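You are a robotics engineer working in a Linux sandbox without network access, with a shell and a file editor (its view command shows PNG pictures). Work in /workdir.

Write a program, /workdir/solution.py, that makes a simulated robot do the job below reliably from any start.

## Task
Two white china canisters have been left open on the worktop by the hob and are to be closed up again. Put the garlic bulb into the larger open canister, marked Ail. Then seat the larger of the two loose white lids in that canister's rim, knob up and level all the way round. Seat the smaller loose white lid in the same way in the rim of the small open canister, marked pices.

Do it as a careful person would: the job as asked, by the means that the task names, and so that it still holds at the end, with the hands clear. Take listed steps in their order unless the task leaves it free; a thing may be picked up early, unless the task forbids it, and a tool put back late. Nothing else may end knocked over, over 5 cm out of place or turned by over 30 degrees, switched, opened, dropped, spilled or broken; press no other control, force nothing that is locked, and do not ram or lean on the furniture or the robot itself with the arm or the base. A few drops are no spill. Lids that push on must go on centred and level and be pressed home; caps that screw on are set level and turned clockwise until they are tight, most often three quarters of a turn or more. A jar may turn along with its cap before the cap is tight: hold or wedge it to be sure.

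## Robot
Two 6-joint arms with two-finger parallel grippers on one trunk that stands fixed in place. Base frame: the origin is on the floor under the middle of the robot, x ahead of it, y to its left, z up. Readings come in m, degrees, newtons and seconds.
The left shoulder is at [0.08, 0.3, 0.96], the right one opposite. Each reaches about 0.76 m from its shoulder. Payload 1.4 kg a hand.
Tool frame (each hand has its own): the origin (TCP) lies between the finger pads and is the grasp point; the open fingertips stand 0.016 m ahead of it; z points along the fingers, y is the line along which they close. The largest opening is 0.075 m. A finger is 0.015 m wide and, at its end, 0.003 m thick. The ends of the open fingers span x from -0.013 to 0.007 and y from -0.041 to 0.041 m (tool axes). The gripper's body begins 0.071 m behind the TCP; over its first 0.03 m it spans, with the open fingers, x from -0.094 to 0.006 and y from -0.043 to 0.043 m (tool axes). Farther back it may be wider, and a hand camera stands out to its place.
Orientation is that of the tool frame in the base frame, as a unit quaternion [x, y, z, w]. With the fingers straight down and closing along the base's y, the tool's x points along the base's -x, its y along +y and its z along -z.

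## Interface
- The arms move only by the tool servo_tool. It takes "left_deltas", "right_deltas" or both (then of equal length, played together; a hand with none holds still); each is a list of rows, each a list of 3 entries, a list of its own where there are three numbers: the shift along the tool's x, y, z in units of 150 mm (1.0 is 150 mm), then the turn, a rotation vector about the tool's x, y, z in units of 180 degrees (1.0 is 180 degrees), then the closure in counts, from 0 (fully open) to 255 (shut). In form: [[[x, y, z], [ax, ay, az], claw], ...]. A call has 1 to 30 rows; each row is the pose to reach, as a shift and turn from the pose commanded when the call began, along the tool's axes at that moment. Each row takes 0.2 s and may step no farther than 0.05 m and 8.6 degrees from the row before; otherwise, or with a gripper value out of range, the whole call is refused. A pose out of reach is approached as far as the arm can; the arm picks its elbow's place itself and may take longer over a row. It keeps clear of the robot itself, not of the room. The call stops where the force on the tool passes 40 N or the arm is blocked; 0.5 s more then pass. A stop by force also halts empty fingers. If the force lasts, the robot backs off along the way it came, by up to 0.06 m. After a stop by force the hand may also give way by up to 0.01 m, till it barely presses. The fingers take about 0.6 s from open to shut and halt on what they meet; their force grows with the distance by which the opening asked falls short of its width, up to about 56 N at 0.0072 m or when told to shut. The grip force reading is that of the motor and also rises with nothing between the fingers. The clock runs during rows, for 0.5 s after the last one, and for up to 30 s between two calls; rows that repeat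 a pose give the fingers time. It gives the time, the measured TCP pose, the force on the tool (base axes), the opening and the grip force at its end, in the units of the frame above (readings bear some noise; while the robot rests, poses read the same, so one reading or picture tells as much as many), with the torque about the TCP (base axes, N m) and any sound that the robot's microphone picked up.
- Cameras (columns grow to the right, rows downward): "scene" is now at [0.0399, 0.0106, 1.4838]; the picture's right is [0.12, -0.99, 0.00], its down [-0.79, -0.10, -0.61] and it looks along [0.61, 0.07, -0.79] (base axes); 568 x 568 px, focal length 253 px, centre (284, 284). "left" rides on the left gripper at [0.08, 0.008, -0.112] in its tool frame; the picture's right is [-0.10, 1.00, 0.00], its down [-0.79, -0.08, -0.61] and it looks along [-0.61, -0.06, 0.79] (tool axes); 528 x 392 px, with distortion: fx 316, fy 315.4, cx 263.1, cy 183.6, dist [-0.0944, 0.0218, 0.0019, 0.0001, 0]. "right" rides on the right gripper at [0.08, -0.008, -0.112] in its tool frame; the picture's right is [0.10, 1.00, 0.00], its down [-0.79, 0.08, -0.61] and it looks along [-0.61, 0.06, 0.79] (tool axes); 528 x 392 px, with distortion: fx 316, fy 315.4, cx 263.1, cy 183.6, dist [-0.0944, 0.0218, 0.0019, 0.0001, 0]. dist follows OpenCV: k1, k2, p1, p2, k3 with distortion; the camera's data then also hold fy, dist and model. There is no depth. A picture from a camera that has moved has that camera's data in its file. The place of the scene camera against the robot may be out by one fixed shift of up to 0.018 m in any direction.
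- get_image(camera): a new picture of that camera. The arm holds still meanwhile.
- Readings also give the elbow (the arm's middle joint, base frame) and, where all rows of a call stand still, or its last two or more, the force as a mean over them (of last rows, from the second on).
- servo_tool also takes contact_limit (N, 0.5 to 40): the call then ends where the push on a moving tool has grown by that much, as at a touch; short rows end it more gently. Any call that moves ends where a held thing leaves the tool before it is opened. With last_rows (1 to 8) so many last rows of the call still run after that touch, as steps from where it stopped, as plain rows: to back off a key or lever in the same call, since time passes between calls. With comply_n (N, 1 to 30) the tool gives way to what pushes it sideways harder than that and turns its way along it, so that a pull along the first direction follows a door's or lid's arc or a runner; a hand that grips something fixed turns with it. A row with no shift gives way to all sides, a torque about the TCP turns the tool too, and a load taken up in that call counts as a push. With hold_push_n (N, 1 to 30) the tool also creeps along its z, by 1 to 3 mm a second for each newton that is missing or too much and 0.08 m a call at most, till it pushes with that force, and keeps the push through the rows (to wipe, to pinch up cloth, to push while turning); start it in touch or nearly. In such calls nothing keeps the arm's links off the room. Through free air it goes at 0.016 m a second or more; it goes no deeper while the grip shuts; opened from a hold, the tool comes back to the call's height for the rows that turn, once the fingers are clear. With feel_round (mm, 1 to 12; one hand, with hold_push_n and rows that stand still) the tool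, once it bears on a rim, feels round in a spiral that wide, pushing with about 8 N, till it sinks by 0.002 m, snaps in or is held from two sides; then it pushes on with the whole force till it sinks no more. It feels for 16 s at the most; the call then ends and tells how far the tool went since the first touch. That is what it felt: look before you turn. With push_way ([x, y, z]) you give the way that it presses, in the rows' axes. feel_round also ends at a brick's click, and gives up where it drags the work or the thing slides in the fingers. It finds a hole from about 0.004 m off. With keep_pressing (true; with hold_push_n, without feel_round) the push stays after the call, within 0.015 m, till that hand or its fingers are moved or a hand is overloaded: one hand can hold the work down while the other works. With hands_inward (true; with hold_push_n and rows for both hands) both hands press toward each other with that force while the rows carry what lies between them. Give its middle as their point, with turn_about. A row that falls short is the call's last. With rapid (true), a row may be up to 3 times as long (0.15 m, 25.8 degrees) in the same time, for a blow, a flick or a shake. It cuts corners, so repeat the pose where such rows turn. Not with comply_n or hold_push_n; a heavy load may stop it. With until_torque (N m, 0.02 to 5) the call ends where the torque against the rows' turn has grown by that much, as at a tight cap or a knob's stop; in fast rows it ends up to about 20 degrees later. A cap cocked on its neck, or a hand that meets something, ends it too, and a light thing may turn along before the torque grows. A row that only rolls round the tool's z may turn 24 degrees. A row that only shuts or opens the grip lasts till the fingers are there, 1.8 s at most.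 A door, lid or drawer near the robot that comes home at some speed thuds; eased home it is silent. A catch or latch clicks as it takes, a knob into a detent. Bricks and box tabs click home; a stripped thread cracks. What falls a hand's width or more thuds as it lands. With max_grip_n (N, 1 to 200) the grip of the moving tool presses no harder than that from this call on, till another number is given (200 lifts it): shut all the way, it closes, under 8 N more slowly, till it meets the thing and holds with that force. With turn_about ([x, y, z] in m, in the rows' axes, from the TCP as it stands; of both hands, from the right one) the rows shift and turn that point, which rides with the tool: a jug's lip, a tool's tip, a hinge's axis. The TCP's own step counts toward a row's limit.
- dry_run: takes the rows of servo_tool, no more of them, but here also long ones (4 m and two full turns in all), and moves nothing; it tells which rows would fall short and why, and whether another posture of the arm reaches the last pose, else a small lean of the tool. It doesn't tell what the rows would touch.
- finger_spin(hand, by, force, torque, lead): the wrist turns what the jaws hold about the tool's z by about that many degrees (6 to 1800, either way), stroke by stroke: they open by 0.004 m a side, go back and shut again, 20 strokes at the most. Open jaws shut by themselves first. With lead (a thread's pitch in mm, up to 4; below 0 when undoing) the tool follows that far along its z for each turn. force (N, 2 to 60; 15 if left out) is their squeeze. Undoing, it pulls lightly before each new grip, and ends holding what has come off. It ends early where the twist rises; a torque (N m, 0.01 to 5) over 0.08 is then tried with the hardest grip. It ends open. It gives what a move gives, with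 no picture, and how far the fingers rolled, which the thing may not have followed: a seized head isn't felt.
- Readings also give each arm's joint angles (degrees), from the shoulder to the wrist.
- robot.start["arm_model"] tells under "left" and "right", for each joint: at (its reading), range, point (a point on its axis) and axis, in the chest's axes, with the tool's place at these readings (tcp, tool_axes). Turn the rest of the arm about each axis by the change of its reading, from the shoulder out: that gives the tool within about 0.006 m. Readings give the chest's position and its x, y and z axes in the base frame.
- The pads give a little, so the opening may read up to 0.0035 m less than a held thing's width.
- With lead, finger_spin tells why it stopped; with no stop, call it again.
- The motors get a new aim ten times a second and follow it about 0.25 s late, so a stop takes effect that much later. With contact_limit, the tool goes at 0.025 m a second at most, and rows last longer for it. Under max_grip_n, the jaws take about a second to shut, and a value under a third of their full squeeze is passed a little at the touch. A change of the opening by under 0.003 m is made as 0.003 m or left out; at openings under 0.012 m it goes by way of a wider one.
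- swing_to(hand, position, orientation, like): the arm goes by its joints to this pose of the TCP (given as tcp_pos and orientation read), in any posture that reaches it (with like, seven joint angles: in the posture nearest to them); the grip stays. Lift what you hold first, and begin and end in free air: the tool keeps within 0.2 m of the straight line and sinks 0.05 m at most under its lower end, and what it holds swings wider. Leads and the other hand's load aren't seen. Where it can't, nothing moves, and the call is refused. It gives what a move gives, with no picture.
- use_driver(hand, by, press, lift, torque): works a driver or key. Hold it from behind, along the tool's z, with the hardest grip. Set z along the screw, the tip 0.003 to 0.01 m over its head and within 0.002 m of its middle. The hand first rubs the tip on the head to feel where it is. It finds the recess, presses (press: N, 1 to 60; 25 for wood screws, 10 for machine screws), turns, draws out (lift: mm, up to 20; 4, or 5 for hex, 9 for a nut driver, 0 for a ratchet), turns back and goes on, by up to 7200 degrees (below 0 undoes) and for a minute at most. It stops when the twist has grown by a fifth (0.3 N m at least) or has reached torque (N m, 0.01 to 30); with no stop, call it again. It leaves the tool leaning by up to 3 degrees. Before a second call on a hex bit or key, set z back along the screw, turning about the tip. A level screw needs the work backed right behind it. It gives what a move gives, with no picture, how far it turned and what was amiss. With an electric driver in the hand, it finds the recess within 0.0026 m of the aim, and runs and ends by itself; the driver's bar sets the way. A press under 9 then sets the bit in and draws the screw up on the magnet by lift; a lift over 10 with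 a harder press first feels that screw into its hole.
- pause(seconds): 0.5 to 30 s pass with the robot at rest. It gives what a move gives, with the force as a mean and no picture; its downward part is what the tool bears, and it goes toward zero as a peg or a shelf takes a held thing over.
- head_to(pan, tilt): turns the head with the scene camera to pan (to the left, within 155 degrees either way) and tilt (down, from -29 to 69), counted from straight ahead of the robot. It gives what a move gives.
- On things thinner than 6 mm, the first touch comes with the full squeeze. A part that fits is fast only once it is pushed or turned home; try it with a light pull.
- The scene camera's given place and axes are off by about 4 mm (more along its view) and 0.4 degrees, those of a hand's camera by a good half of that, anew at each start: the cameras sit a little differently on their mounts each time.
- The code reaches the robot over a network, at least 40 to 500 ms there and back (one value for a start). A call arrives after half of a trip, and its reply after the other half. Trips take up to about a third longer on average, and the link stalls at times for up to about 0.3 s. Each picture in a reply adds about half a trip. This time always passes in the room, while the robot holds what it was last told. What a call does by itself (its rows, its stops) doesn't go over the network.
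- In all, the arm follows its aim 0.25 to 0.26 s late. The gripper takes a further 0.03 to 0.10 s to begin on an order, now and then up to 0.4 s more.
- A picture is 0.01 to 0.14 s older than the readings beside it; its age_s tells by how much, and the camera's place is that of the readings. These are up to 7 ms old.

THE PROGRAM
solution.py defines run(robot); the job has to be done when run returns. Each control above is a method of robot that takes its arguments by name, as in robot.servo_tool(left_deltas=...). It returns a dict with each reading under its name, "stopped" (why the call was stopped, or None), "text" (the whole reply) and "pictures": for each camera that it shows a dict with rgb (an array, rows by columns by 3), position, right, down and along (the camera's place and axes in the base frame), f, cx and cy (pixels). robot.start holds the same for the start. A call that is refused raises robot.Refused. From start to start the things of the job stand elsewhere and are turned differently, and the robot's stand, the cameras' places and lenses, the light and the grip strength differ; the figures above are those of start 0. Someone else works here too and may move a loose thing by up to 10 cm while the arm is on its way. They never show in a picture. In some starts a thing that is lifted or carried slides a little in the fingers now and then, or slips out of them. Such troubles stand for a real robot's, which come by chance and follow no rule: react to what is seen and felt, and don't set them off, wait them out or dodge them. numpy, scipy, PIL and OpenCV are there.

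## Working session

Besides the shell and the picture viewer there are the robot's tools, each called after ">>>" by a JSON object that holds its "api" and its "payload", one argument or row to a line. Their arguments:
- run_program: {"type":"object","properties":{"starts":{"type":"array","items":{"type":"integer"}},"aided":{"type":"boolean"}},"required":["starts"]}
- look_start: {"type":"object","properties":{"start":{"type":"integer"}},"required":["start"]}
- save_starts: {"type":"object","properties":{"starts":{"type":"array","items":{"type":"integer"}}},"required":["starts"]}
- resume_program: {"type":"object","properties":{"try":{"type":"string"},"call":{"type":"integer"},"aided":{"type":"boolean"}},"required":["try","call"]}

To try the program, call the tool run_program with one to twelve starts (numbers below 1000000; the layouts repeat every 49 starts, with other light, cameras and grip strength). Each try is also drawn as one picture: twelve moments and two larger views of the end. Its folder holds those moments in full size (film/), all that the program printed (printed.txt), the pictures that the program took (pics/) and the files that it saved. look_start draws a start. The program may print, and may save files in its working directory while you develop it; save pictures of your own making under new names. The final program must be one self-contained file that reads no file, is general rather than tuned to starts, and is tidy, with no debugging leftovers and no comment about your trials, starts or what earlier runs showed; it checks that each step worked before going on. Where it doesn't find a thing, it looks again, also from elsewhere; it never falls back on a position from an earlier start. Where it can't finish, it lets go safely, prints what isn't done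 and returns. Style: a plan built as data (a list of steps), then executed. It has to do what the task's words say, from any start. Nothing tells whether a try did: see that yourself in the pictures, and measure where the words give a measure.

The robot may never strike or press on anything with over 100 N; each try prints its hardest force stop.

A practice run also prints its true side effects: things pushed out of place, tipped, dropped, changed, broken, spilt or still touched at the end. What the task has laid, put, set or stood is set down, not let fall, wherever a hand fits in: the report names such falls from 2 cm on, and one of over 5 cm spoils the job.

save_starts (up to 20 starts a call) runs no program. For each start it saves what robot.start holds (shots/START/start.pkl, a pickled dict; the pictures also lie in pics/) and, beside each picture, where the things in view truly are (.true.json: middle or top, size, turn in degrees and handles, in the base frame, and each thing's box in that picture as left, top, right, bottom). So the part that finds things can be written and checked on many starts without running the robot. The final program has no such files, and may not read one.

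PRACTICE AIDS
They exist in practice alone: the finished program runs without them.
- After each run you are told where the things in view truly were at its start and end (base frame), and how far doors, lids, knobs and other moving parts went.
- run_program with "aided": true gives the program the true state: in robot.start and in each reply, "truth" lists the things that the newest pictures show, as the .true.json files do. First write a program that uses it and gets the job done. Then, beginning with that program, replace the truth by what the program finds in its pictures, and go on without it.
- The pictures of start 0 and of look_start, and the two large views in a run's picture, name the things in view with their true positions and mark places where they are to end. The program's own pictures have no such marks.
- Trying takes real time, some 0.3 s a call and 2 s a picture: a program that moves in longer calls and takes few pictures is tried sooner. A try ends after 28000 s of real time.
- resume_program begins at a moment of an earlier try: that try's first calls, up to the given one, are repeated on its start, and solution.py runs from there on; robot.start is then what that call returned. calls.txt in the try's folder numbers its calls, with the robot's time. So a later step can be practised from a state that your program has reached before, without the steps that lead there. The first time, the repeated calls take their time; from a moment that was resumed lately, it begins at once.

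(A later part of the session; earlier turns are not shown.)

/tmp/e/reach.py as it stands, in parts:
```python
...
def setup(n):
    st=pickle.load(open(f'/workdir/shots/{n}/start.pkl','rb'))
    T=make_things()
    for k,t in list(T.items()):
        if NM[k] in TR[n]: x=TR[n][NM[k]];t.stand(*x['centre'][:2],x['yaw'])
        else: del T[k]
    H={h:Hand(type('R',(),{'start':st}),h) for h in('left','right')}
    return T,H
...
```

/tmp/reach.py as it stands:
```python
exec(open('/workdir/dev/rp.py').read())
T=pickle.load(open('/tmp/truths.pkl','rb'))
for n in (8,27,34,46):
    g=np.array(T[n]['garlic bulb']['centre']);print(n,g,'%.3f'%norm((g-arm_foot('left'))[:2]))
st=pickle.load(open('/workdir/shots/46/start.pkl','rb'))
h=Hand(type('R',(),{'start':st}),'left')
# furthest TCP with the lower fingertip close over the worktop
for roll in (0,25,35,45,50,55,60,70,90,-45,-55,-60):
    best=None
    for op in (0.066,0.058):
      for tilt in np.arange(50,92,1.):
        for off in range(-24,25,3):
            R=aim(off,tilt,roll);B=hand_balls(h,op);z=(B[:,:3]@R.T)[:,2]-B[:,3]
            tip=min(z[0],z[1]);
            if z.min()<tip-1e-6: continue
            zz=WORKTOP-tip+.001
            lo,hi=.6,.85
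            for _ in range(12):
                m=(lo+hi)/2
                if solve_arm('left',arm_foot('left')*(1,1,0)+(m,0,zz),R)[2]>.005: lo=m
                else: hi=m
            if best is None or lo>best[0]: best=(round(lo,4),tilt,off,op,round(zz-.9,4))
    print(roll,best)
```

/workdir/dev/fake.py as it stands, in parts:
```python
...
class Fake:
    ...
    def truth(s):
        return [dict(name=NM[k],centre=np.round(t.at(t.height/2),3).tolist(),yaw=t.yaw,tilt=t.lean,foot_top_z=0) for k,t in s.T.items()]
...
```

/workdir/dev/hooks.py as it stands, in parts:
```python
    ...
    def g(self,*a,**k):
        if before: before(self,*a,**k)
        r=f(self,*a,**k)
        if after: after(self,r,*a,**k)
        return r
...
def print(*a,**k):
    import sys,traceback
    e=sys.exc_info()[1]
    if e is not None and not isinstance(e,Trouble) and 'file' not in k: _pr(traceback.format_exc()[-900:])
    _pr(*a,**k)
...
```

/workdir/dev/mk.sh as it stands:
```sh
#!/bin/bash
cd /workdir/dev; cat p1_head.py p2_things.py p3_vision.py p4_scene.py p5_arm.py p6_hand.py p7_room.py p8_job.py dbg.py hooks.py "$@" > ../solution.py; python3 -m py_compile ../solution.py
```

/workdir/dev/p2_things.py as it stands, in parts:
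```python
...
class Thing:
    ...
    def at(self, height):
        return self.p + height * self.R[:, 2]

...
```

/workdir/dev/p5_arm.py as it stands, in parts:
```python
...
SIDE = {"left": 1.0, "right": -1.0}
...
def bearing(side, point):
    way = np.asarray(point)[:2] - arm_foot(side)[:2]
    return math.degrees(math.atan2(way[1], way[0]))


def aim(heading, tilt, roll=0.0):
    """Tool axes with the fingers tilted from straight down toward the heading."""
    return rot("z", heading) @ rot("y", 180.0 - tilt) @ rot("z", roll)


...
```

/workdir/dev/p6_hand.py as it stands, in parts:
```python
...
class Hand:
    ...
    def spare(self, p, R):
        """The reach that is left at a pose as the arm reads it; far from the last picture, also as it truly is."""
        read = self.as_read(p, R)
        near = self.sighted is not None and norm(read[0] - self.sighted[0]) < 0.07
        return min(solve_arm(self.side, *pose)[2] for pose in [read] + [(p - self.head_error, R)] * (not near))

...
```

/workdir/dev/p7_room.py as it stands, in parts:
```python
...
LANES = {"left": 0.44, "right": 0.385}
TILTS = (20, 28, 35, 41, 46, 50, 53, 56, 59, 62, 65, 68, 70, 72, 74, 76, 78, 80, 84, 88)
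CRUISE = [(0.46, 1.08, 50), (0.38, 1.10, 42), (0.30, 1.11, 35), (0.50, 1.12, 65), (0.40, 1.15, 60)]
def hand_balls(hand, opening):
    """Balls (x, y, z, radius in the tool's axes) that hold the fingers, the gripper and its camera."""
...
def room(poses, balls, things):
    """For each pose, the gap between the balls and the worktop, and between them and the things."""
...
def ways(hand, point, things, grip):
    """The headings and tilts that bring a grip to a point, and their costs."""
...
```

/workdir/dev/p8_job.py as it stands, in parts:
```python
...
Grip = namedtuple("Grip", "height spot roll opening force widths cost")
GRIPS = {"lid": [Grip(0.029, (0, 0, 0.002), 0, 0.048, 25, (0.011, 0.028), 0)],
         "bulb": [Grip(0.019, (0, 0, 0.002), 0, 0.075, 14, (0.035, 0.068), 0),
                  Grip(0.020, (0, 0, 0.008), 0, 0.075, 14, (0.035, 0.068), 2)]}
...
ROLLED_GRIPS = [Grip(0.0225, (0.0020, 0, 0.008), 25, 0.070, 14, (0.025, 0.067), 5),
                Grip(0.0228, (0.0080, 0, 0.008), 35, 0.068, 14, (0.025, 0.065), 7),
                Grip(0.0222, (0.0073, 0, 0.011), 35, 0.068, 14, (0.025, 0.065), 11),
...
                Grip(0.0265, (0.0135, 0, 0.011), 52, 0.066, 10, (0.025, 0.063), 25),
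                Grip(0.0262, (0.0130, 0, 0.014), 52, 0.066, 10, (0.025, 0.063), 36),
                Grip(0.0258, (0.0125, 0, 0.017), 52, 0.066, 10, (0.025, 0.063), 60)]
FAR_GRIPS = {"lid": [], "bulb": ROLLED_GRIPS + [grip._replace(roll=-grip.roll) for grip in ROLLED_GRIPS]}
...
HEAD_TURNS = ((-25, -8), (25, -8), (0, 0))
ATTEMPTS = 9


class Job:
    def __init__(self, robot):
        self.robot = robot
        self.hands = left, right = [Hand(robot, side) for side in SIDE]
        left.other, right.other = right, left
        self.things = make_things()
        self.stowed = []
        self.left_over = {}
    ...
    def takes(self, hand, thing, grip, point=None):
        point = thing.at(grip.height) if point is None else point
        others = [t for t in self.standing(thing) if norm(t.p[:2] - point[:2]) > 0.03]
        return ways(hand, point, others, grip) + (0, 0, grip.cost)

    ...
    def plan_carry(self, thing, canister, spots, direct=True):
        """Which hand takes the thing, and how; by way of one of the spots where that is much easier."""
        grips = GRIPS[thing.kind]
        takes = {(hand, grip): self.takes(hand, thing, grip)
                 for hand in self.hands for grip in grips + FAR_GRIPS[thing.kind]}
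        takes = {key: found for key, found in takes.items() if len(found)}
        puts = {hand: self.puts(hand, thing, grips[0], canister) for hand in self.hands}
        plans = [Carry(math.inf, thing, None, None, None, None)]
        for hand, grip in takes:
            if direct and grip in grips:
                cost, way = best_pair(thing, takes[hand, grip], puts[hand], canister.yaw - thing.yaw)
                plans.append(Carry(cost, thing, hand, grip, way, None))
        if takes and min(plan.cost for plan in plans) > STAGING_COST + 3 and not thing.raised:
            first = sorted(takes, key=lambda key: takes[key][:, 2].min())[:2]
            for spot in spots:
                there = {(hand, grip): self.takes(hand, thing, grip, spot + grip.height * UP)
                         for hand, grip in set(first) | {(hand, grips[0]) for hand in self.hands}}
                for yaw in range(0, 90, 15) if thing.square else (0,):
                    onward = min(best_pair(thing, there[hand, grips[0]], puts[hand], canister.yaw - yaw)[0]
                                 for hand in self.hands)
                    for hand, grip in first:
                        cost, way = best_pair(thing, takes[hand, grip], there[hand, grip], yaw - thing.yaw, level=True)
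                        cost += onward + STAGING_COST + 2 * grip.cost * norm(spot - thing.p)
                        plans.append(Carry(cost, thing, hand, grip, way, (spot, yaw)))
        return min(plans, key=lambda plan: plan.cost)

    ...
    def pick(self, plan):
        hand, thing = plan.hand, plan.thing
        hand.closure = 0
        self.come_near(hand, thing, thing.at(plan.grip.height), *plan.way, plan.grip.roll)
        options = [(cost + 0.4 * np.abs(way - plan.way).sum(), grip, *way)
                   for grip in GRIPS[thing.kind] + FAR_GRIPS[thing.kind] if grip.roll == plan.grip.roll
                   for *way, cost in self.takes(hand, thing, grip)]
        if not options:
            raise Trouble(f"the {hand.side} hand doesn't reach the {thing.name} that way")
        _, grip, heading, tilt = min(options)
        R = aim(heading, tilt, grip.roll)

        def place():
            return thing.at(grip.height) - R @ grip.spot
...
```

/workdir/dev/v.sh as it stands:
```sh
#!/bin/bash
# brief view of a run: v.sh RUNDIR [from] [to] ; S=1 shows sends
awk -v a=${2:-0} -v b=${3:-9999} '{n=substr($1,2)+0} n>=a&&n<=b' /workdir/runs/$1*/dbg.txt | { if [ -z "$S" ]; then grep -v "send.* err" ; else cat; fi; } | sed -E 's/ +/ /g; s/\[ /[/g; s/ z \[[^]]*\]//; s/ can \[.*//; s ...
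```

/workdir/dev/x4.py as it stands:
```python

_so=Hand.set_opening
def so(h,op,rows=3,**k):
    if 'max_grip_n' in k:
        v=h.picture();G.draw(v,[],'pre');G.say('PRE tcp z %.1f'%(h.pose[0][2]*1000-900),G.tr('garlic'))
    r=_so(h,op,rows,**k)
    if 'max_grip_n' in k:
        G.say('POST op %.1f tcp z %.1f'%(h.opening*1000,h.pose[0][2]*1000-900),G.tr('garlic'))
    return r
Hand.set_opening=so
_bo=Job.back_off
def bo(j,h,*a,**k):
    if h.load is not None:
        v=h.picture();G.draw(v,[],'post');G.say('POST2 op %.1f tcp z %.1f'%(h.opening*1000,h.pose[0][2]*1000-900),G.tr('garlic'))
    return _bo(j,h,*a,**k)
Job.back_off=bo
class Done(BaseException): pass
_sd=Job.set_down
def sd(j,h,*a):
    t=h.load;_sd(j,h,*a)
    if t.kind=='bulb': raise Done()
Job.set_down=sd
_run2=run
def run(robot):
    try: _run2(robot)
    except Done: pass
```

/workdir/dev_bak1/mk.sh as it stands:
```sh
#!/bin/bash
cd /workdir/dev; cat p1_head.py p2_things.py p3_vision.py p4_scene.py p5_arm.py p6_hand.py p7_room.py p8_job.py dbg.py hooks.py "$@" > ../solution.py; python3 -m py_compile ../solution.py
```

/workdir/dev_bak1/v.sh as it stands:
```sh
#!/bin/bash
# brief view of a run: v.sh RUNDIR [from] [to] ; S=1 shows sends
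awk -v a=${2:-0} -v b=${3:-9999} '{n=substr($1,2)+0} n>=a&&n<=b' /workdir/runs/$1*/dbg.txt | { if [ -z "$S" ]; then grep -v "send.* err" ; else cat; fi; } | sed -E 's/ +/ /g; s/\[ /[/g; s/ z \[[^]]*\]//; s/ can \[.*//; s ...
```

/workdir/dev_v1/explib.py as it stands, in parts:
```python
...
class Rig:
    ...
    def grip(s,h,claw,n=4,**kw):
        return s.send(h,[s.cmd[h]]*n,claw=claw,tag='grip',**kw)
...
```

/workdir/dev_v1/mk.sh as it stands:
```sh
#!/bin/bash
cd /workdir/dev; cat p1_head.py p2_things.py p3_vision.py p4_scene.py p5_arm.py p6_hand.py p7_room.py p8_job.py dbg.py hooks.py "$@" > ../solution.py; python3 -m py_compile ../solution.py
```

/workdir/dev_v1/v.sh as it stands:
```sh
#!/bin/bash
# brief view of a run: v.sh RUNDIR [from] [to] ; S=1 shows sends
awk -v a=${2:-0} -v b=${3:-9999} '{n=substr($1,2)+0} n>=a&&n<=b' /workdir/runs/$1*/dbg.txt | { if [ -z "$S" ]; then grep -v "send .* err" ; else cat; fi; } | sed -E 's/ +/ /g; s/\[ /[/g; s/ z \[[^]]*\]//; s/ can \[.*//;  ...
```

```bash
cd /workdir; for s in 34 132 181 27; do echo == $s; grep -E "PLAN|PRE|POST|TROUBLE|^\[(1|2|6|9) .*miss" runs/036_start$s/dbg.txt | cut -c1-170 | head -16; done; S=1 dev/v.sh 036_start34 20 200 | grep -E "miss" | awk '{print $1,$4,$6,$7,$8}' | tr '\n' ';' | cut -c1-2600
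```

```text
== 34
[1 4s]   send-miss left err [-5.  -0.2  1.6]
[2 8s]   send-miss right err [-2.9 -0.1  3.6]
[6 24s]   send-miss left err [-2.8  0.5  1.1]
[9 32s]   send-miss right err [-2.7  0.1  0.9]
[9 32s] PLAN garlic cost 54.8 left grip 8/45 way [-48.8  72. ] off bearing -30 off axis 41 (array([52., 10., 90.]), 0)
[21 86s] PRE tcp z 30.3 [0.766, 0.057, 0.926] yaw 95 tilt 0 z [0.9, 0.951]
[22 89s] POST op 52.2 tcp z 29.8 [0.769, 0.057, 0.926] yaw 95 tilt 1 z [0.9, 0.952]
[24 94s] POST2 op 51.5 tcp z 32.1 [0.745, 0.078, 0.926] yaw 95 tilt 2 z [0.899, 0.953]
[27 102s] TROUBLE the garlic slipped out of the left hand
[31 110s] PLAN garlic cost 7.2 left grip 2/0 way [-18.7  53. ] off bearing -0 off axis -19 None
[42 131s] PRE tcp z 21.0 [0.611, 0.107, 0.926] yaw 96 tilt 0 z [0.9, 0.951]
[43 136s] POST op 55.0 tcp z 21.2 [0.611, 0.106, 0.926] yaw 96 tilt 0 z [0.9, 0.951]
[44 136s] POST2 op 55.0 tcp z 21.1 [0.611, 0.106, 0.926] yaw 96 tilt 0 z [0.9, 0.951]
[61 179s] PLAN large lid cost 0.3 right grip 2/0 way [41.7 41. ] off bearing 6 off axis 19 None
[71 196s] PRE tcp z 31.2 [0.603, -0.199, 0.93] yaw 92 tilt 0 z [0.904, 0.955]
[72 201s] POST op 16.0 tcp z 31.7 [0.603, -0.199, 0.93] yaw 92 tilt 0 z [0.904, 0.955]
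== 132
[1 4s]   send-miss left err [-4.1  0.6  0.6]
[2 8s]   send-miss right err [-3.1 -1.   1.4]
[6 22s]   send-miss left err [-3.7  0.3  0.9]
[9 31s]   send-miss right err [-3.3 -1.3  1.6]
[9 31s] PLAN garlic cost 61.6 left grip 11/-45 way [-19.6  68. ] off bearing -0 off axis -20 (array([52.,  8., 90.]), 0)
[19 80s] PRE tcp z 33.9 [0.759, 0.054, 0.926] yaw 84 tilt 1 z [0.899, 0.952]
[20 82s] POST op 53.2 tcp z 34.4 [0.759, 0.051, 0.926] yaw 84 tilt 3 z [0.899, 0.954]
[22 89s] POST2 op 53.2 tcp z 35.8 [0.726, 0.062, 0.927] yaw 84 tilt 4 z [0.899, 0.955]
== 181
[1 4s]   send-miss left err [-3.4 -1.2  0.5]
[2 8s]   send-miss right err [-3.2 -0.6  2.8]
[6 22s]   send-miss left err [-2.4 -0.   1.1]
[9 30s]   send-miss right err [-1.8  0.3  1.2]
[9 30s] PLAN garlic cost 48.9 left grip 8/-45 way [-19.5  68. ] off bearing -0 off axis -19 (array([52.,  8., 90.]), 0)
[19 80s] PRE tcp z 34.6 [0.758, 0.054, 0.926] yaw 85 tilt 1 z [0.9, 0.952]
[20 83s] POST op 52.8 tcp z 35.3 [0.758, 0.052, 0.927] yaw 85 tilt 2 z [0.9, 0.954]
[22 89s] POST2 op 52.7 tcp z 36.1 [0.725, 0.062, 0.927] yaw 85 tilt 4 z [0.899, 0.954]
== 27
[1 4s]   send-miss left err [-3.2  1.6 -0.4]
[2 8s]   send-miss right err [-3.7 -0.2  0.8]
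[6 24s]   send-miss left err [-1.5  0.5  2.3]
[9 31s]   send-miss right err [-1.6  1.2  2.1]
[9 31s] PLAN garlic cost 29.5 left grip 8/35 way [-26.7  68. ] off bearing -12 off axis -27 (array([62.,  4., 90.]), 0)
[19 66s] PRE tcp z 35.2 [0.76, 0.108, 0.926] yaw 151 tilt 0 z [0.9, 0.951]
[20 68s] POST op 47.8 tcp z 35.5 [0.763, 0.113, 0.926] yaw 152 tilt 0 z [0.9, 0.952]
[22 72s] POST2 op 47.7 tcp z 37.3 [0.73, 0.126, 0.926] yaw 151 tilt 2 z [0.899, 0.953]
[20 left [0.6 -2.4 9.5];[23 left [-0.4 -1.5 -0.5];[25 left [-3.5 -1.1 -7.8];[27 left [58.2 16.2 111.6];[29 left [-0.8 1.2 2.5];[30 left [-0.3 -0.4 1.1];[32 left [1.2 -1.3 -0.5];[34 left [-2.3 0.3 -6.5];[36 left [2.2 -1.2 2.2];[40 left [-0.7 -1.6 0.4];[45 left [-2.5 -0.6 -4.;[47 left [-0.7 1.3 -6.3];[49 left [0.2 -0.2 -4.9];[51 left [-0.1 -1.3 -12.9];[52 left [-0.2 -0.7 -8.2];[53 left [0.7 -0.5 1.1];[55 left [-1.3 -0.8 -1.8];[58 left [-2.6 0.1 -0.3];[59 left [-2.2 -0.4 0.9];[62 right [-1.2 -1.8 -4.4];[64 right [2. -0.6 4.8];[67 right [-0.7 2.4 2.2];[74 right [0.7 2.3 5.3];[76 right [-2.2 -1.4 -1.7];[77 right [-3.1 0.8 2.1];[79 right [2.5 0.4 -0.4];[81 right [1.3 1. 0.8];[84 right [1.9 0.8 1.7];[90 right [-0.1 -0.6 -0.2];[92 right [-0. 3.1 -1.8];[94 right [4.7 1.7 3.8];[96 right [-0.1 1.7 -2.2];[99 right [0.7 0.6 4.;[103 right [-0.2 0.6 3.3];[105 right [-0.2 0.4 2.6];[107 right [-3.3 1.8 1.6];[109 right [1.4 1.5 -2.1];[111 right [1.2 2.8 1.1];[114 right [2. 2.3 2.6];[115 right [0.1 2.5 6.;[117 right [4.3 0.2 0.2];[119 right [3.1 1.1 -0.1];[122 right [0.5 0. 1.;[127 right [-0.8 -1.4 -3.4];[129 right [1.8 2.4 -4.;[131 right [1.4 2.6 1.8];[133 right [0.2 1.7 -4.5];[134 right [-0. 0.5 0.2];[136 right [0. 1. 4.1];[140 right [0.5 1.3 4.9];[142 right [0.1 -2.2 2.1];[144 right [-1.6 2.3 2.;
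```

```bash
cd /tmp/e && cat > r46.py <<'E'
from reach import *
T,H=setup(46);g=T['garlic'];h=H['left']
for name,others in (('all',[t for t in T.values() if t is not g]),('nolid',[t for t in T.values() if t.kind not in('bulb','lid')]),('none',[])):
  for gr in FAR_GRIPS['bulb']:
    w=ways(h,g.at(gr.height),others,gr)
    if len(w):
        b=w[w[:,2].argmin()];R=aim(b[0],b[1],gr.roll);p=g.at(gr.height)-R@gr.spot;f,gp=room([(p,R)],hand_balls(h,gr.opening),others)
        print(name,gr.roll,gr.spot[2],'off %.0f tilt %.0f cost %.1f+%d spare %.1f floor %.1f gap %.1f'%(b[0]-bearing(h.side,g.p),b[1],b[2],gr.cost,1000*h.spare(p,R),f[0]*1000,gp[0]*1000))
E
OMP_NUM_THREADS=1 python3 r46.py; cd /workdir; grep -E "PLAN garlic|PRE|POST" runs/03[23]_start{46,95,144}/dbg.txt 2>/dev/null| cut -c6-150
```

```text
all 52 0.008 off -24 tilt 76 cost 14.5+20 spare 7.9 floor 1.9 gap 6.6
all 52 0.011 off -24 tilt 76 cost 13.8+25 spare 10.4 floor 2.1 gap 4.9
all 52 0.014 off -30 tilt 76 cost 13.4+36 spare 7.5 floor 2.2 gap 12.5
all 52 0.017 off -18 tilt 72 cost 12.8+60 spare 8.9 floor 2.8 gap 4.7
all -52 0.014 off 12 tilt 72 cost 8.7+36 spare 6.4 floor 2.6 gap 38.3
all -52 0.017 off 12 tilt 72 cost 7.4+60 spare 9.2 floor 2.8 gap 37.2
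nolid 45 0.011 off -18 tilt 74 cost 11.5+18 spare 5.4 floor 1.3 gap 20.3
nolid 45 0.014 off -18 tilt 74 cost 9.6+30 spare 8.1 floor 1.6 gap 22.7
nolid 52 0.008 off -24 tilt 78 cost 9.0+20 spare 11.8 floor 1.8 gap 30.6
nolid 52 0.011 off -18 tilt 78 cost 8.2+25 spare 17.0 floor 1.9 gap 21.5
nolid 52 0.014 off -18 tilt 78 cost 7.0+36 spare 19.7 floor 1.9 gap 24.4
nolid 52 0.017 off -18 tilt 76 cost 6.4+60 spare 18.3 floor 2.2 gap 25.8
nolid -52 0.014 off 12 tilt 72 cost 8.7+36 spare 6.4 floor 2.6 gap 38.3
nolid -52 0.017 off 12 tilt 72 cost 7.4+60 spare 9.2 floor 2.8 gap 40.5
none 45 0.011 off -12 tilt 74 cost 9.7+18 spare 6.4 floor 1.3 gap 227.1
none 45 0.014 off -12 tilt 74 cost 8.4+30 spare 9.1 floor 1.6 gap 225.8
none 52 0.008 off -12 tilt 78 cost 7.8+20 spare 14.3 floor 1.8 gap 228.3
none 52 0.011 off -12 tilt 78 cost 7.1+25 spare 17.1 floor 1.9 gap 226.9
none 52 0.014 off -12 tilt 78 cost 6.7+36 spare 20.0 floor 1.9 gap 225.1
none 52 0.017 off -12 tilt 76 cost 6.2+60 spare 18.7 floor 2.2 gap 223.3
none -52 0.014 off 12 tilt 72 cost 8.7+36 spare 6.4 floor 2.6 gap 238.0
none -52 0.017 off 12 tilt 72 cost 7.4+60 spare 9.2 floor 2.8 gap 238.2
033_start46/dbg.txt:[9 30s] PLAN garlic cost 69.2 left grip 8/52 way [-40.2  76. ] off bearing -24 off axis -40 (array([58., 10., 90.]), 0)
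033_start46/dbg.txt:[21 84s] PRE tcp z 34.6 [0.791, 0.084, 0.926] yaw 39 tilt 0 z [0.9, 0.951]
033_start46/dbg.txt:[23 87s] POST op 22.6 tcp z 47.8 [0.8, 0.091, 0.93] yaw 38 tilt 7 z [0.9, 0.959]
033_start46/dbg.txt:[38 147s] PRE tcp z 30.5 [0.802, 0.093, 0.926] yaw 38 tilt 0 z [0.9, 0.951]
033_start46/dbg.txt:[40 151s] POST op 16.0 tcp z 30.6 [0.802, 0.093, 0.926] yaw 38 tilt 0 z [0.9, 0.951]
033_start46/dbg.txt:[53 174s] PLAN garlic cost 102.5 left grip 14/52 way [-33.4  78. ] off bearing -18 off axis -33 (array([68., 12., 90.]), 0)
033_start46/dbg.txt:[64 227s] PRE tcp z 38.0 [0.805, 0.096, 0.926] yaw 41 tilt 1 z [0.9, 0.952]
033_start46/dbg.txt:[66 232s] POST op 0.0 tcp z 40.3 [0.814, 0.113, 0.926] yaw 54 tilt 0 z [0.9, 0.951]
032_start95/dbg.txt:[44 193s] PLAN garlic cost 93.4 left grip 14/45 way [-27.8  74. ] off bearing -12 off axis -28 (array([60., 10., 90.]), 0)
033_start144/dbg.txt:[9 33s] PLAN garlic cost 69.1 left grip 8/52 way [-40.4  76. ] off bearing -24 off axis -40 (array([58., 10., 90.]), 0)
033_start144/dbg.txt:[24 101s] PLAN garlic cost 161.2 left grip 17/52 way [-40.4  76. ] off bearing -24 off axis -40 (array([68., 12., 90.]), 0)
033_start144/dbg.txt:[37 157s] PRE tcp z 32.3 [0.798, 0.085, 0.926] yaw 45 tilt 0 z [0.9, 0.951]
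033_start144/dbg.txt:[39 160s] POST op 50.1 tcp z 31.9 [0.8, 0.086, 0.926] yaw 45 tilt 3 z [0.899, 0.953]
```

```bash
cd /workdir/dev && python3 - <<'E'
s=open('p8_job.py').read()
s=s.replace("                Grip(0.0270, (0.0135, 0, 0.008), 52, 0.066, 10, (0.025, 0.063), 20),\n","")
s=s.replace("0.011), 52, 0.066, 10, (0.025, 0.063), 25)","0.011), 52, 0.066, 10, (0.025, 0.063), 30)").replace("0.014), 52, 0.066, 10, (0.025, 0.063), 36)","0.014), 52, 0.066, 10, (0.025, 0.063), 26)").replace("0.017), 52, 0.066, 10, (0.025, 0.063), 60)","0.017), 52, 0.066, 10, (0.025, 0.063), 32)")
open('p8_job.py','w').write(s)
E
sed -n 9,18p p8_job.py; cat >> x4.py <<'E'
_cm=Job.check_move
def cm(j,h,s):
    try: _cm(j,h,s)
    except Trouble:
        if G.truth['garlic bulb']['centre'][0]<.77: raise Done()
        raise
Job.check_move=cm
E
./mk.sh x4.py
```

```text
ROLLED_GRIPS = [Grip(0.0225, (0.0020, 0, 0.008), 25, 0.070, 14, (0.025, 0.067), 5),
                Grip(0.0228, (0.0080, 0, 0.008), 35, 0.068, 14, (0.025, 0.065), 7),
                Grip(0.0222, (0.0073, 0, 0.011), 35, 0.068, 14, (0.025, 0.065), 11),
                Grip(0.0244, (0.0105, 0, 0.008), 45, 0.066, 10, (0.025, 0.063), 13),
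                Grip(0.0248, (0.0095, 0, 0.011), 45, 0.066, 10, (0.025, 0.063), 18),
                Grip(0.0242, (0.0095, 0, 0.014), 45, 0.066, 10, (0.025, 0.063), 30),
                Grip(0.0265, (0.0135, 0, 0.011), 52, 0.066, 10, (0.025, 0.063), 30),
                Grip(0.0262, (0.0130, 0, 0.014), 52, 0.066, 10, (0.025, 0.063), 26),
                Grip(0.0258, (0.0125, 0, 0.017), 52, 0.066, 10, (0.025, 0.063), 32)]
FAR_GRIPS = {"lid": [], "bulb": ROLLED_GRIPS + [grip._replace(roll=-grip.roll) for grip in ROLLED_GRIPS]}
```

>>> {"api": "run_program", "payload": {
  "starts": [46,95,193,144],
  "aided": true
}}

```text
start 46: the program ran to its end; ended at 191 s after 45 calls; force stops 0; side effects: none; picture: runs/037_start46/film.png
truly, at the start (base frame, m): garlic bulb middle [0.789, 0.084, 0.926], turned 37.0 degrees; garlic canister middle [0.577, -0.189, 0.955], turned -134.0 degrees; garlic canister lid middle [0.536, -0.014, 0.918], turned -131.0 degrees; spice canister lid middle [0.672, 0.217, 0.918], turned 119.0 degrees; spice canister middle [0.711, -0.021, 0.944], turned 149.0 degrees; dishwasher start button middle [0.512, -0.327, 0.771], slid to -0.0 (shut 0.0, open 0.002); dishwasher program dial middle [0.503, -0.047, 0.777], turned to 0.0 degrees (shut 0.0, open 240.0); dishwasher power button middle [0.512, 0.013, 0.771], slid to -0.0 (shut 0.0, open 0.002); salt canister middle [0.73, -0.327, 0.955], turned -180.0 degrees; salt canister lid middle [0.73, -0.327, 1.022], turned -180.0 degrees
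truly, at the end (base frame, m): garlic bulb middle [0.81, 0.079, 0.926], turned 46.0 degrees; garlic canister middle [0.577, -0.189, 0.955], turned -134.0 degrees; garlic canister lid middle [0.536, -0.014, 0.918], turned -131.0 degrees; spice canister lid middle [0.672, 0.217, 0.918], turned 119.0 degrees; spice canister middle [0.711, -0.021, 0.944], turned 149.0 degrees
truly, parts that move: dishwasher start button slides from 0 (shut) to 2 (open) mm: -0 at the start, -0 to -0 on the way, -0 at the end; dishwasher program dial turns from 0 (shut) to 240 (open) degrees: 0 at the start, 0 to 0 on the way, 0 at the end; dishwasher power button slides from 0 (shut) to 2 (open) mm: -0 at the start, -0 to -0 on the way, -0 at the end
put the garlic into the large canister: the left hand didn't get hold of the garlic
put the garlic into the large canister: the left hand didn't get hold of the garlic
put the garlic into the large canister: no hand can bring the garlic to the large canister
put the garlic into the large canister: no hand can bring the garlic to the large canister
put the garlic into the large canister: no hand can bring the garlic to the large canister
Not done: put the garlic into the large canister; seat the large lid on the large canister; seat the small lid on the small canister

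start 95: the program ran to its end; ended at 194 s after 46 calls; force stops 0; side effects: none; picture: runs/037_start95/film.png
truly, at the start (base frame, m): garlic bulb middle [0.789, 0.084, 0.926], turned 37.0 degrees; garlic canister middle [0.577, -0.189, 0.955], turned -134.0 degrees; garlic canister lid middle [0.536, -0.014, 0.918], turned -131.0 degrees; spice canister lid middle [0.672, 0.217, 0.918], turned 119.0 degrees; spice canister middle [0.711, -0.021, 0.944], turned 149.0 degrees; dishwasher start button middle [0.512, -0.327, 0.771], slid to -0.0 (shut 0.0, open 0.002); dishwasher program dial middle [0.503, -0.047, 0.777], turned to 0.0 degrees (shut 0.0, open 240.0); dishwasher power button middle [0.512, 0.013, 0.771], slid to -0.0 (shut 0.0, open 0.002); salt canister middle [0.73, -0.327, 0.955], turned -180.0 degrees; salt canister lid middle [0.73, -0.327, 1.022], turned -180.0 degrees
truly, at the end (base frame, m): garlic bulb middle [0.812, 0.073, 0.926], turned 39.0 degrees; garlic canister middle [0.577, -0.189, 0.955], turned -134.0 degrees; garlic canister lid middle [0.536, -0.014, 0.918], turned -131.0 degrees; spice canister lid middle [0.672, 0.217, 0.918], turned 119.0 degrees; spice canister middle [0.711, -0.021, 0.944], turned 149.0 degrees
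truly, parts that move: dishwasher start button slides from 0 (shut) to 2 (open) mm: -0 at the start, -0 to -0 on the way, -0 at the end; dishwasher program dial turns from 0 (shut) to 240 (open) degrees: 0 at the start, 0 to 0 on the way, 0 at the end; dishwasher power button slides from 0 (shut) to 2 (open) mm: -0 at the start, -0 to -0 on the way, -0 at the end
put the garlic into the large canister: the left hand didn't get hold of the garlic
put the garlic into the large canister: the left hand didn't get hold of the garlic
put the garlic into the large canister: no hand can bring the garlic to the large canister
put the garlic into the large canister: no hand can bring the garlic to the large canister
put the garlic into the large canister: no hand can bring the garlic to the large canister
Not done: put the garlic into the large canister; seat the large lid on the large canister; seat the small lid on the small canister

start 193: the program ran to its end; ended at 192 s after 53 calls; force stops 0; side effects: none; picture: runs/037_start193/film.png
truly, at the start (base frame, m): garlic bulb middle [0.789, 0.084, 0.926], turned 37.0 degrees; garlic canister middle [0.577, -0.189, 0.955], turned -134.0 degrees; garlic canister lid middle [0.536, -0.014, 0.918], turned -131.0 degrees; spice canister lid middle [0.672, 0.217, 0.918], turned 119.0 degrees; spice canister middle [0.711, -0.021, 0.944], turned 149.0 degrees; dishwasher start button middle [0.512, -0.327, 0.771], slid to -0.0 (shut 0.0, open 0.002); dishwasher program dial middle [0.503, -0.047, 0.777], turned to 0.0 degrees (shut 0.0, open 240.0); dishwasher power button middle [0.512, 0.013, 0.771], slid to -0.0 (shut 0.0, open 0.002); salt canister middle [0.73, -0.327, 0.955], turned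 -180.0 degrees; salt canister lid middle [0.73, -0.327, 1.022], turned -180.0 degrees
truly, at the end (base frame, m): garlic bulb middle [0.573, 0.097, 0.926], turned 39.0 degrees; garlic canister middle [0.577, -0.189, 0.955], turned -134.0 degrees; garlic canister lid middle [0.536, -0.014, 0.918], turned -131.0 degrees; spice canister lid middle [0.657, 0.217, 0.918], turned 133.0 degrees; spice canister middle [0.711, -0.021, 0.944], turned 149.0 degrees
truly, parts that move: dishwasher start button slides from 0 (shut) to 2 (open) mm: -0 at the start, -0 to -0 on the way, -0 at the end; dishwasher program dial turns from 0 (shut) to 240 (open) degrees: 0 at the start, 0 to 0 on the way, 0 at the end; dishwasher power button slides from 0 (shut) to 2 (open) mm: -0 at the start, -0 to -0 on the way, -0 at the end
put the garlic into the large canister: the left hand didn't get hold of the garlic

start 144: the program ran to its end; ended at 202 s after 45 calls; force stops 0; side effects: none; picture: runs/037_start144/film.png
truly, at the start (base frame, m): garlic bulb middle [0.789, 0.084, 0.926], turned 37.0 degrees; garlic canister middle [0.577, -0.189, 0.955], turned -134.0 degrees; garlic canister lid middle [0.536, -0.014, 0.918], turned -131.0 degrees; spice canister lid middle [0.672, 0.217, 0.918], turned 119.0 degrees; spice canister middle [0.711, -0.021, 0.944], turned 149.0 degrees; dishwasher start button middle [0.512, -0.327, 0.771], slid to -0.0 (shut 0.0, open 0.002); dishwasher program dial middle [0.503, -0.047, 0.777], turned to 0.0 degrees (shut 0.0, open 240.0); dishwasher power button middle [0.512, 0.013, 0.771], slid to -0.0 (shut 0.0, open 0.002); salt canister middle [0.73, -0.327, 0.955], turned -180.0 degrees; salt canister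 lid middle [0.73, -0.327, 1.022], turned -180.0 degrees
truly, at the end (base frame, m): garlic bulb middle [0.807, 0.076, 0.926], turned 41.0 degrees; garlic canister middle [0.577, -0.189, 0.955], turned -134.0 degrees; garlic canister lid middle [0.536, -0.014, 0.918], turned -131.0 degrees; spice canister lid middle [0.672, 0.217, 0.918], turned 119.0 degrees; spice canister middle [0.711, -0.021, 0.944], turned 149.0 degrees
truly, parts that move: dishwasher start button slides from 0 (shut) to 2 (open) mm: -0 at the start, -0 to -0 on the way, -0 at the end; dishwasher program dial turns from 0 (shut) to 240 (open) degrees: 0 at the start, 0 to 0 on the way, 0 at the end; dishwasher power button slides from 0 (shut) to 2 (open) mm: -0 at the start, -0 to -0 on the way, -0 at the end
put the garlic into the large canister: the left hand didn't get hold of the garlic
put the garlic into the large canister: the left hand didn't get hold of the garlic
put the garlic into the large canister: no hand can bring the garlic to the large canister
put the garlic into the large canister: no hand can bring the garlic to the large canister
put the garlic into the large canister: no hand can bring the garlic to the large canister
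Not done: put the garlic into the large canister; seat the large lid on the large canister; seat the small lid on the small canister
```

```bash
cd /workdir; for s in 46 95 193 144; do echo == $s; grep -E "PLAN|PRE|POST|TROUBLE" runs/037_start$s/dbg.txt | cut -c1-150 | head -16; done
```

```text
== 46
[9 32s] PLAN garlic cost 77.8 left grip 14/-52 way [-4.2 72. ] off bearing 12 off axis -4 (array([58., 10., 90.]), 0)
[19 81s] PRE tcp z 38.9 [0.791, 0.079, 0.926] yaw 34 tilt 3 z [0.899, 0.954]
[20 86s] POST op 0.0 tcp z 39.3 [0.792, 0.065, 0.926] yaw 29 tilt 0 z [0.9, 0.951]
[21 88s] TROUBLE the left hand didn't get hold of the garlic
[26 104s] PLAN garlic cost 84.6 left grip 14/52 way [-41.5  78. ] off bearing -24 off axis -41 (array([58., 10., 90.]), 0)
[36 156s] PRE tcp z 36.4 [0.798, 0.068, 0.926] yaw 35 tilt 4 z [0.898, 0.954]
[37 160s] POST op 12.5 tcp z 51.2 [0.809, 0.076, 0.93] yaw 46 tilt 7 z [0.899, 0.96]
[38 161s] TROUBLE the left hand didn't get hold of the garlic
[43 178s] TROUBLE no hand can bring the garlic to the large canister
[44 178s] TROUBLE no hand can bring the garlic to the large canister
[45 178s] TROUBLE no hand can bring the garlic to the large canister
== 95
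[9 32s] PLAN garlic cost 78.3 left grip 14/-52 way [-3.8 72. ] off bearing 12 off axis -4 (array([60., 10., 90.]), 0)
[19 80s] PRE tcp z 39.7 [0.79, 0.079, 0.926] yaw 35 tilt 3 z [0.899, 0.954]
[20 85s] POST op 0.0 tcp z 39.3 [0.793, 0.062, 0.926] yaw 33 tilt 0 z [0.9, 0.951]
[21 87s] TROUBLE the left hand didn't get hold of the garlic
[26 102s] PLAN garlic cost 85.4 left grip 14/52 way [-41.2  78. ] off bearing -24 off axis -41 (array([60., 10., 90.]), 0)
[37 155s] PRE tcp z 35.6 [0.796, 0.063, 0.926] yaw 36 tilt 3 z [0.899, 0.953]
[38 160s] POST op 0.0 tcp z 37.9 [0.812, 0.073, 0.926] yaw 39 tilt 0 z [0.9, 0.951]
[39 162s] TROUBLE the left hand didn't get hold of the garlic
[44 178s] TROUBLE no hand can bring the garlic to the large canister
[45 178s] TROUBLE no hand can bring the garlic to the large canister
[46 178s] TROUBLE no hand can bring the garlic to the large canister
== 193
[9 33s] PLAN garlic cost 78.3 left grip 14/-52 way [-5.3 72. ] off bearing 12 off axis -5 (array([58.,  8., 90.]), 0)
[20 83s] PRE tcp z 40.3 [0.79, 0.079, 0.926] yaw 34 tilt 2 z [0.899, 0.953]
[21 89s] POST op 0.0 tcp z 40.2 [0.791, 0.068, 0.926] yaw 29 tilt 0 z [0.9, 0.951]
[22 90s] TROUBLE the left hand didn't get hold of the garlic
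[27 107s] PLAN garlic cost 84.3 left grip 14/52 way [-42.4  76. ] off bearing -24 off axis -42 (array([58.,  8., 90.]), 0)
[37 159s] PRE tcp z 32.2 [0.793, 0.069, 0.926] yaw 31 tilt 2 z [0.899, 0.952]
[38 162s] POST op 49.5 tcp z 31.3 [0.793, 0.07, 0.926] yaw 31 tilt 2 z [0.899, 0.952]
[40 168s] POST2 op 49.5 tcp z 31.5 [0.766, 0.089, 0.926] yaw 31 tilt 3 z [0.899, 0.953]
== 144
[9 35s] PLAN garlic cost 77.6 left grip 14/-52 way [-4.5 72. ] off bearing 12 off axis -4 (array([58., 10., 90.]), 0)
[19 87s] PRE tcp z 38.3 [0.792, 0.079, 0.926] yaw 34 tilt 4 z [0.899, 0.954]
[20 93s] POST op 0.0 tcp z 38.6 [0.792, 0.066, 0.926] yaw 36 tilt 0 z [0.9, 0.951]
[21 94s] TROUBLE the left hand didn't get hold of the garlic
[26 111s] PLAN garlic cost 85.7 left grip 14/52 way [-41.6  78. ] off bearing -24 off axis -42 (array([66.,  8., 90.]), 0)
[36 166s] PRE tcp z 36.7 [0.797, 0.068, 0.926] yaw 41 tilt 5 z [0.898, 0.954]
[37 170s] POST op 20.7 tcp z 50.2 [0.808, 0.077, 0.929] yaw 41 tilt 3 z [0.902, 0.956]
[38 172s] TROUBLE the left hand didn't get hold of the garlic
[43 189s] TROUBLE no hand can bring the garlic to the large canister
[44 189s] TROUBLE no hand can bring the garlic to the large canister
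[45 189s] TROUBLE no hand can bring the garlic to the large canister
```

```bash
cd /workdir/dev && python3 - <<'E'
def sub(f,a,b):
    s=open(f).read();assert s.count(a)==1,(f,a,s.count(a));open(f,'w').write(s.replace(a,b))
sub('p7_room.py',"76, 78, 80","76, 80")
sub('p8_job.py',"                Grip(0.0265, (0.0135, 0, 0.011), 52, 0.066, 10, (0.025, 0.063), 30),\n","")
sub('p8_job.py','''FAR_GRIPS = {"lid": [], "bulb": ROLLED_GRIPS + [grip._replace(roll=-grip.roll) for grip in ROLLED_GRIPS]}
''','')
sub('p8_job.py','''ATTEMPTS = 9

''','''ATTEMPTS = 9


def grips_for(hand, thing):
    """All grips for a thing. The camera sits off-centre, so one way round leaves room for more roll."""
    rolled = [grip._replace(roll=way * grip.roll) for grip in ROLLED_GRIPS for way in (-1, 1)
              if way == SIDE[hand.side] or grip.roll <= 45]
    return GRIPS[thing.kind] + (rolled if thing.kind == "bulb" else [])

''')
sub('p8_job.py','''        takes = {(hand, grip): self.takes(hand, thing, grip)
                 for hand in self.hands for grip in grips + FAR_GRIPS[thing.kind]}
''','''        takes = {(hand, grip): self.takes(hand, thing, grip) for hand in self.hands for grip in grips_for(hand, thing)}
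''')
sub('p8_job.py',"for grip in GRIPS[thing.kind] + FAR_GRIPS[thing.kind] if","for grip in grips_for(hand, thing) if")
E
./mk.sh x4.py
```

```text
(no output)
```

>>> {"api": "run_program", "payload": {
  "starts": [46,95,193,144],
  "aided": true
}}

```text
start 46: the program ran to its end; ended at 116 s after 36 calls; force stops 0; side effects: none; picture: runs/038_start46/film.png
truly, at the start (base frame, m): garlic bulb middle [0.789, 0.084, 0.926], turned 37.0 degrees; garlic canister middle [0.577, -0.189, 0.955], turned -134.0 degrees; garlic canister lid middle [0.536, -0.014, 0.918], turned -131.0 degrees; spice canister lid middle [0.672, 0.217, 0.918], turned 119.0 degrees; spice canister middle [0.711, -0.021, 0.944], turned 149.0 degrees; dishwasher start button middle [0.512, -0.327, 0.771], slid to -0.0 (shut 0.0, open 0.002); dishwasher program dial middle [0.503, -0.047, 0.777], turned to 0.0 degrees (shut 0.0, open 240.0); dishwasher power button middle [0.512, 0.013, 0.771], slid to -0.0 (shut 0.0, open 0.002); salt canister middle [0.73, -0.327, 0.955], turned -180.0 degrees; salt canister lid middle [0.73, -0.327, 1.022], turned -180.0 degrees
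truly, at the end (base frame, m): garlic bulb middle [0.583, 0.096, 0.926], turned 47.0 degrees; garlic canister middle [0.577, -0.189, 0.955], turned -134.0 degrees; garlic canister lid middle [0.536, -0.014, 0.918], turned -131.0 degrees; spice canister lid middle [0.672, 0.217, 0.918], turned 119.0 degrees; spice canister middle [0.711, -0.021, 0.944], turned 149.0 degrees
truly, parts that move: dishwasher start button slides from 0 (shut) to 2 (open) mm: -0 at the start, -0 to -0 on the way, -0 at the end; dishwasher program dial turns from 0 (shut) to 240 (open) degrees: 0 at the start, 0 to 0 on the way, 0 at the end; dishwasher power button slides from 0 (shut) to 2 (open) mm: -0 at the start, -0 to -0 on the way, -0 at the end

start 95: the program ran to its end; ended at 191 s after 61 calls; force stops 0; side effects: none; picture: runs/038_start95/film.png
truly, at the start (base frame, m): garlic bulb middle [0.789, 0.084, 0.926], turned 37.0 degrees; garlic canister middle [0.577, -0.189, 0.955], turned -134.0 degrees; garlic canister lid middle [0.536, -0.014, 0.918], turned -131.0 degrees; spice canister lid middle [0.672, 0.217, 0.918], turned 119.0 degrees; spice canister middle [0.711, -0.021, 0.944], turned 149.0 degrees; dishwasher start button middle [0.512, -0.327, 0.771], slid to -0.0 (shut 0.0, open 0.002); dishwasher program dial middle [0.503, -0.047, 0.777], turned to 0.0 degrees (shut 0.0, open 240.0); dishwasher power button middle [0.512, 0.013, 0.771], slid to -0.0 (shut 0.0, open 0.002); salt canister middle [0.73, -0.327, 0.955], turned -180.0 degrees; salt canister lid middle [0.73, -0.327, 1.022], turned -180.0 degrees
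truly, at the end (base frame, m): garlic bulb middle [0.598, 0.108, 0.926], turned 42.0 degrees; garlic canister middle [0.577, -0.189, 0.955], turned -134.0 degrees; garlic canister lid middle [0.536, -0.014, 0.918], turned -131.0 degrees; spice canister lid middle [0.626, -0.065, 0.918], turned 101.0 degrees; spice canister middle [0.711, -0.021, 0.944], turned 149.0 degrees; dishwasher power button middle [0.512, 0.013, 0.771], slid to -0.0 (shut 0.0, open 0.002); dishwasher program dial middle [0.503, -0.047, 0.777], turned to 0.0 degrees (shut 0.0, open 240.0); bottle of apple juice middle [0.865, -0.189, 1.0], turned 151.0 degrees; salt canister middle [0.73, -0.327, 0.955], turned -180.0 degrees; bottle of walnut oil middle [0.94, -0.177, 0.985], turned -155.0 degrees; salt canister lid middle [0.73, -0.327, 1.022], turned -180.0 degrees
truly, parts that move: dishwasher start button slides from 0 (shut) to 2 (open) mm: -0 at the start, -0 to -0 on the way, -0 at the end; dishwasher program dial turns from 0 (shut) to 240 (open) degrees: 0 at the start, 0 to 0 on the way, 0 at the end; dishwasher power button slides from 0 (shut) to 2 (open) mm: -0 at the start, -0 to -0 on the way, -0 at the end

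start 193: the program ran to its end; ended at 100 s after 29 calls; force stops 0; side effects: none; picture: runs/038_start193/film.png
truly, at the start (base frame, m): garlic bulb middle [0.789, 0.084, 0.926], turned 37.0 degrees; garlic canister middle [0.577, -0.189, 0.955], turned -134.0 degrees; garlic canister lid middle [0.536, -0.014, 0.918], turned -131.0 degrees; spice canister lid middle [0.672, 0.217, 0.918], turned 119.0 degrees; spice canister middle [0.711, -0.021, 0.944], turned 149.0 degrees; dishwasher start button middle [0.512, -0.327, 0.771], slid to -0.0 (shut 0.0, open 0.002); dishwasher program dial middle [0.503, -0.047, 0.777], turned to 0.0 degrees (shut 0.0, open 240.0); dishwasher power button middle [0.512, 0.013, 0.771], slid to -0.0 (shut 0.0, open 0.002); salt canister middle [0.73, -0.327, 0.955], turned -180.0 degrees; salt canister lid middle [0.73, -0.327, 1.022], turned -180.0 degrees
truly, at the end (base frame, m): garlic bulb middle [0.759, 0.111, 0.926], turned 31.0 degrees; garlic canister middle [0.577, -0.189, 0.955], turned -134.0 degrees; garlic canister lid middle [0.536, -0.014, 0.918], turned -131.0 degrees; spice canister lid middle [0.671, 0.217, 0.918], turned 120.0 degrees; spice canister middle [0.711, -0.021, 0.944], turned 149.0 degrees; dishwasher power button middle [0.512, 0.013, 0.771], slid to -0.0 (shut 0.0, open 0.002); dishwasher program dial middle [0.503, -0.047, 0.777], turned to 0.0 degrees (shut 0.0, open 240.0); bottle of apple juice middle [0.865, -0.189, 1.0], turned 151.0 degrees; salt canister middle [0.73, -0.327, 0.955], turned -180.0 degrees; salt canister lid middle [0.73, -0.327, 1.022], turned -180.0 degrees
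truly, parts that move: dishwasher start button slides from 0 (shut) to 2 (open) mm: -0 at the start, -0 to -0 on the way, -0 at the end; dishwasher program dial turns from 0 (shut) to 240 (open) degrees: 0 at the start, 0 to 0 on the way, 0 at the end; dishwasher power button slides from 0 (shut) to 2 (open) mm: -0 at the start, -0 to -0 on the way, -0 at the end

start 144: the program ran to its end; ended at 128 s after 39 calls; force stops 0; side effects: none; picture: runs/038_start144/film.png
truly, at the start (base frame, m): garlic bulb middle [0.789, 0.084, 0.926], turned 37.0 degrees; garlic canister middle [0.577, -0.189, 0.955], turned -134.0 degrees; garlic canister lid middle [0.536, -0.014, 0.918], turned -131.0 degrees; spice canister lid middle [0.672, 0.217, 0.918], turned 119.0 degrees; spice canister middle [0.711, -0.021, 0.944], turned 149.0 degrees; dishwasher start button middle [0.512, -0.327, 0.771], slid to -0.0 (shut 0.0, open 0.002); dishwasher program dial middle [0.503, -0.047, 0.777], turned to 0.0 degrees (shut 0.0, open 240.0); dishwasher power button middle [0.512, 0.013, 0.771], slid to -0.0 (shut 0.0, open 0.002); salt canister middle [0.73, -0.327, 0.955], turned -180.0 degrees; salt canister lid middle [0.73, -0.327, 1.022], turned -180.0 degrees
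truly, at the end (base frame, m): garlic bulb middle [0.579, 0.115, 0.926], turned 52.0 degrees; garlic canister middle [0.577, -0.189, 0.955], turned -134.0 degrees; garlic canister lid middle [0.536, -0.014, 0.918], turned -131.0 degrees; spice canister lid middle [0.667, 0.218, 0.918], turned 123.0 degrees; spice canister middle [0.711, -0.021, 0.944], turned 149.0 degrees
truly, parts that move: dishwasher start button slides from 0 (shut) to 2 (open) mm: -0 at the start, -0 to -0 on the way, -0 at the end; dishwasher program dial turns from 0 (shut) to 240 (open) degrees: 0 at the start, 0 to 0 on the way, 0 at the end; dishwasher power button slides from 0 (shut) to 2 (open) mm: -0 at the start, -0 to -0 on the way, -0 at the end
```

```bash
cd /workdir; for s in 46 95 193 144; do echo == $s; grep -E "PLAN|PRE|POST|TROUBLE" runs/038_start$s/dbg.txt | cut -c1-150 | head -16; done
```

```text
== 46
[9 28s] PLAN garlic cost 82.1 left grip 14/52 way [-46.2  76. ] off bearing -30 off axis 44 (array([58., 10., 90.]), 0)
[19 79s] PRE tcp z 32.1 [0.793, 0.085, 0.926] yaw 37 tilt 1 z [0.9, 0.952]
[20 81s] POST op 50.3 tcp z 31.4 [0.796, 0.086, 0.926] yaw 36 tilt 5 z [0.898, 0.954]
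[22 88s] POST2 op 50.3 tcp z 32.7 [0.77, 0.106, 0.926] yaw 35 tilt 6 z [0.897, 0.955]
== 95
[9 28s] PLAN small lid cost 19.8 left grip 2/0 way [-25.  53.] off bearing -18 off axis 37 (array([64., -6., 90.]), 15)
[17 69s] PRE tcp z 30.6 [0.789, 0.084, 0.926] yaw 37 tilt 0 z [0.9, 0.951]
[18 73s] POST op 16.8 tcp z 33.9 [0.789, 0.084, 0.926] yaw 37 tilt 0 z [0.9, 0.951]
[19 73s] POST2 op 16.8 tcp z 34.0 [0.789, 0.084, 0.926] yaw 37 tilt 0 z [0.9, 0.951]
[34 115s] PLAN garlic cost 78.3 left grip 14/52 way [-40.  76.] off bearing -24 off axis -40 (array([60., 10., 90.]), 0)
[49 170s] PRE tcp z 32.1 [0.791, 0.085, 0.926] yaw 39 tilt 0 z [0.9, 0.951]
[50 172s] POST op 49.1 tcp z 30.6 [0.793, 0.086, 0.926] yaw 39 tilt 2 z [0.899, 0.952]
[52 177s] POST2 op 49.1 tcp z 32.0 [0.764, 0.105, 0.926] yaw 39 tilt 3 z [0.899, 0.954]
[61 191s] TROUBLE the garlic slipped out of the left hand
== 193
[9 29s] PLAN garlic cost 82.6 left grip 14/52 way [-41.3  76. ] off bearing -24 off axis -41 (array([58.,  8., 90.]), 0)
[21 82s] PRE tcp z 31.6 [0.792, 0.084, 0.926] yaw 38 tilt 1 z [0.9, 0.952]
[22 84s] POST op 50.0 tcp z 31.2 [0.794, 0.085, 0.926] yaw 37 tilt 2 z [0.899, 0.953]
[25 92s] POST2 op 49.9 tcp z 31.1 [0.768, 0.102, 0.926] yaw 35 tilt 3 z [0.899, 0.953]
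[29 100s] TROUBLE the garlic slipped out of the left hand
== 144
[9 31s] PLAN garlic cost 81.7 left grip 14/52 way [-40.5  76. ] off bearing -24 off axis -40 (array([58., 10., 90.]), 0)
[22 88s] PRE tcp z 31.7 [0.793, 0.084, 0.926] yaw 40 tilt 0 z [0.9, 0.952]
[23 91s] POST op 50.1 tcp z 30.2 [0.796, 0.085, 0.926] yaw 39 tilt 3 z [0.899, 0.953]
[26 100s] POST2 op 50.1 tcp z 30.7 [0.768, 0.104, 0.926] yaw 37 tilt 4 z [0.898, 0.954]
```

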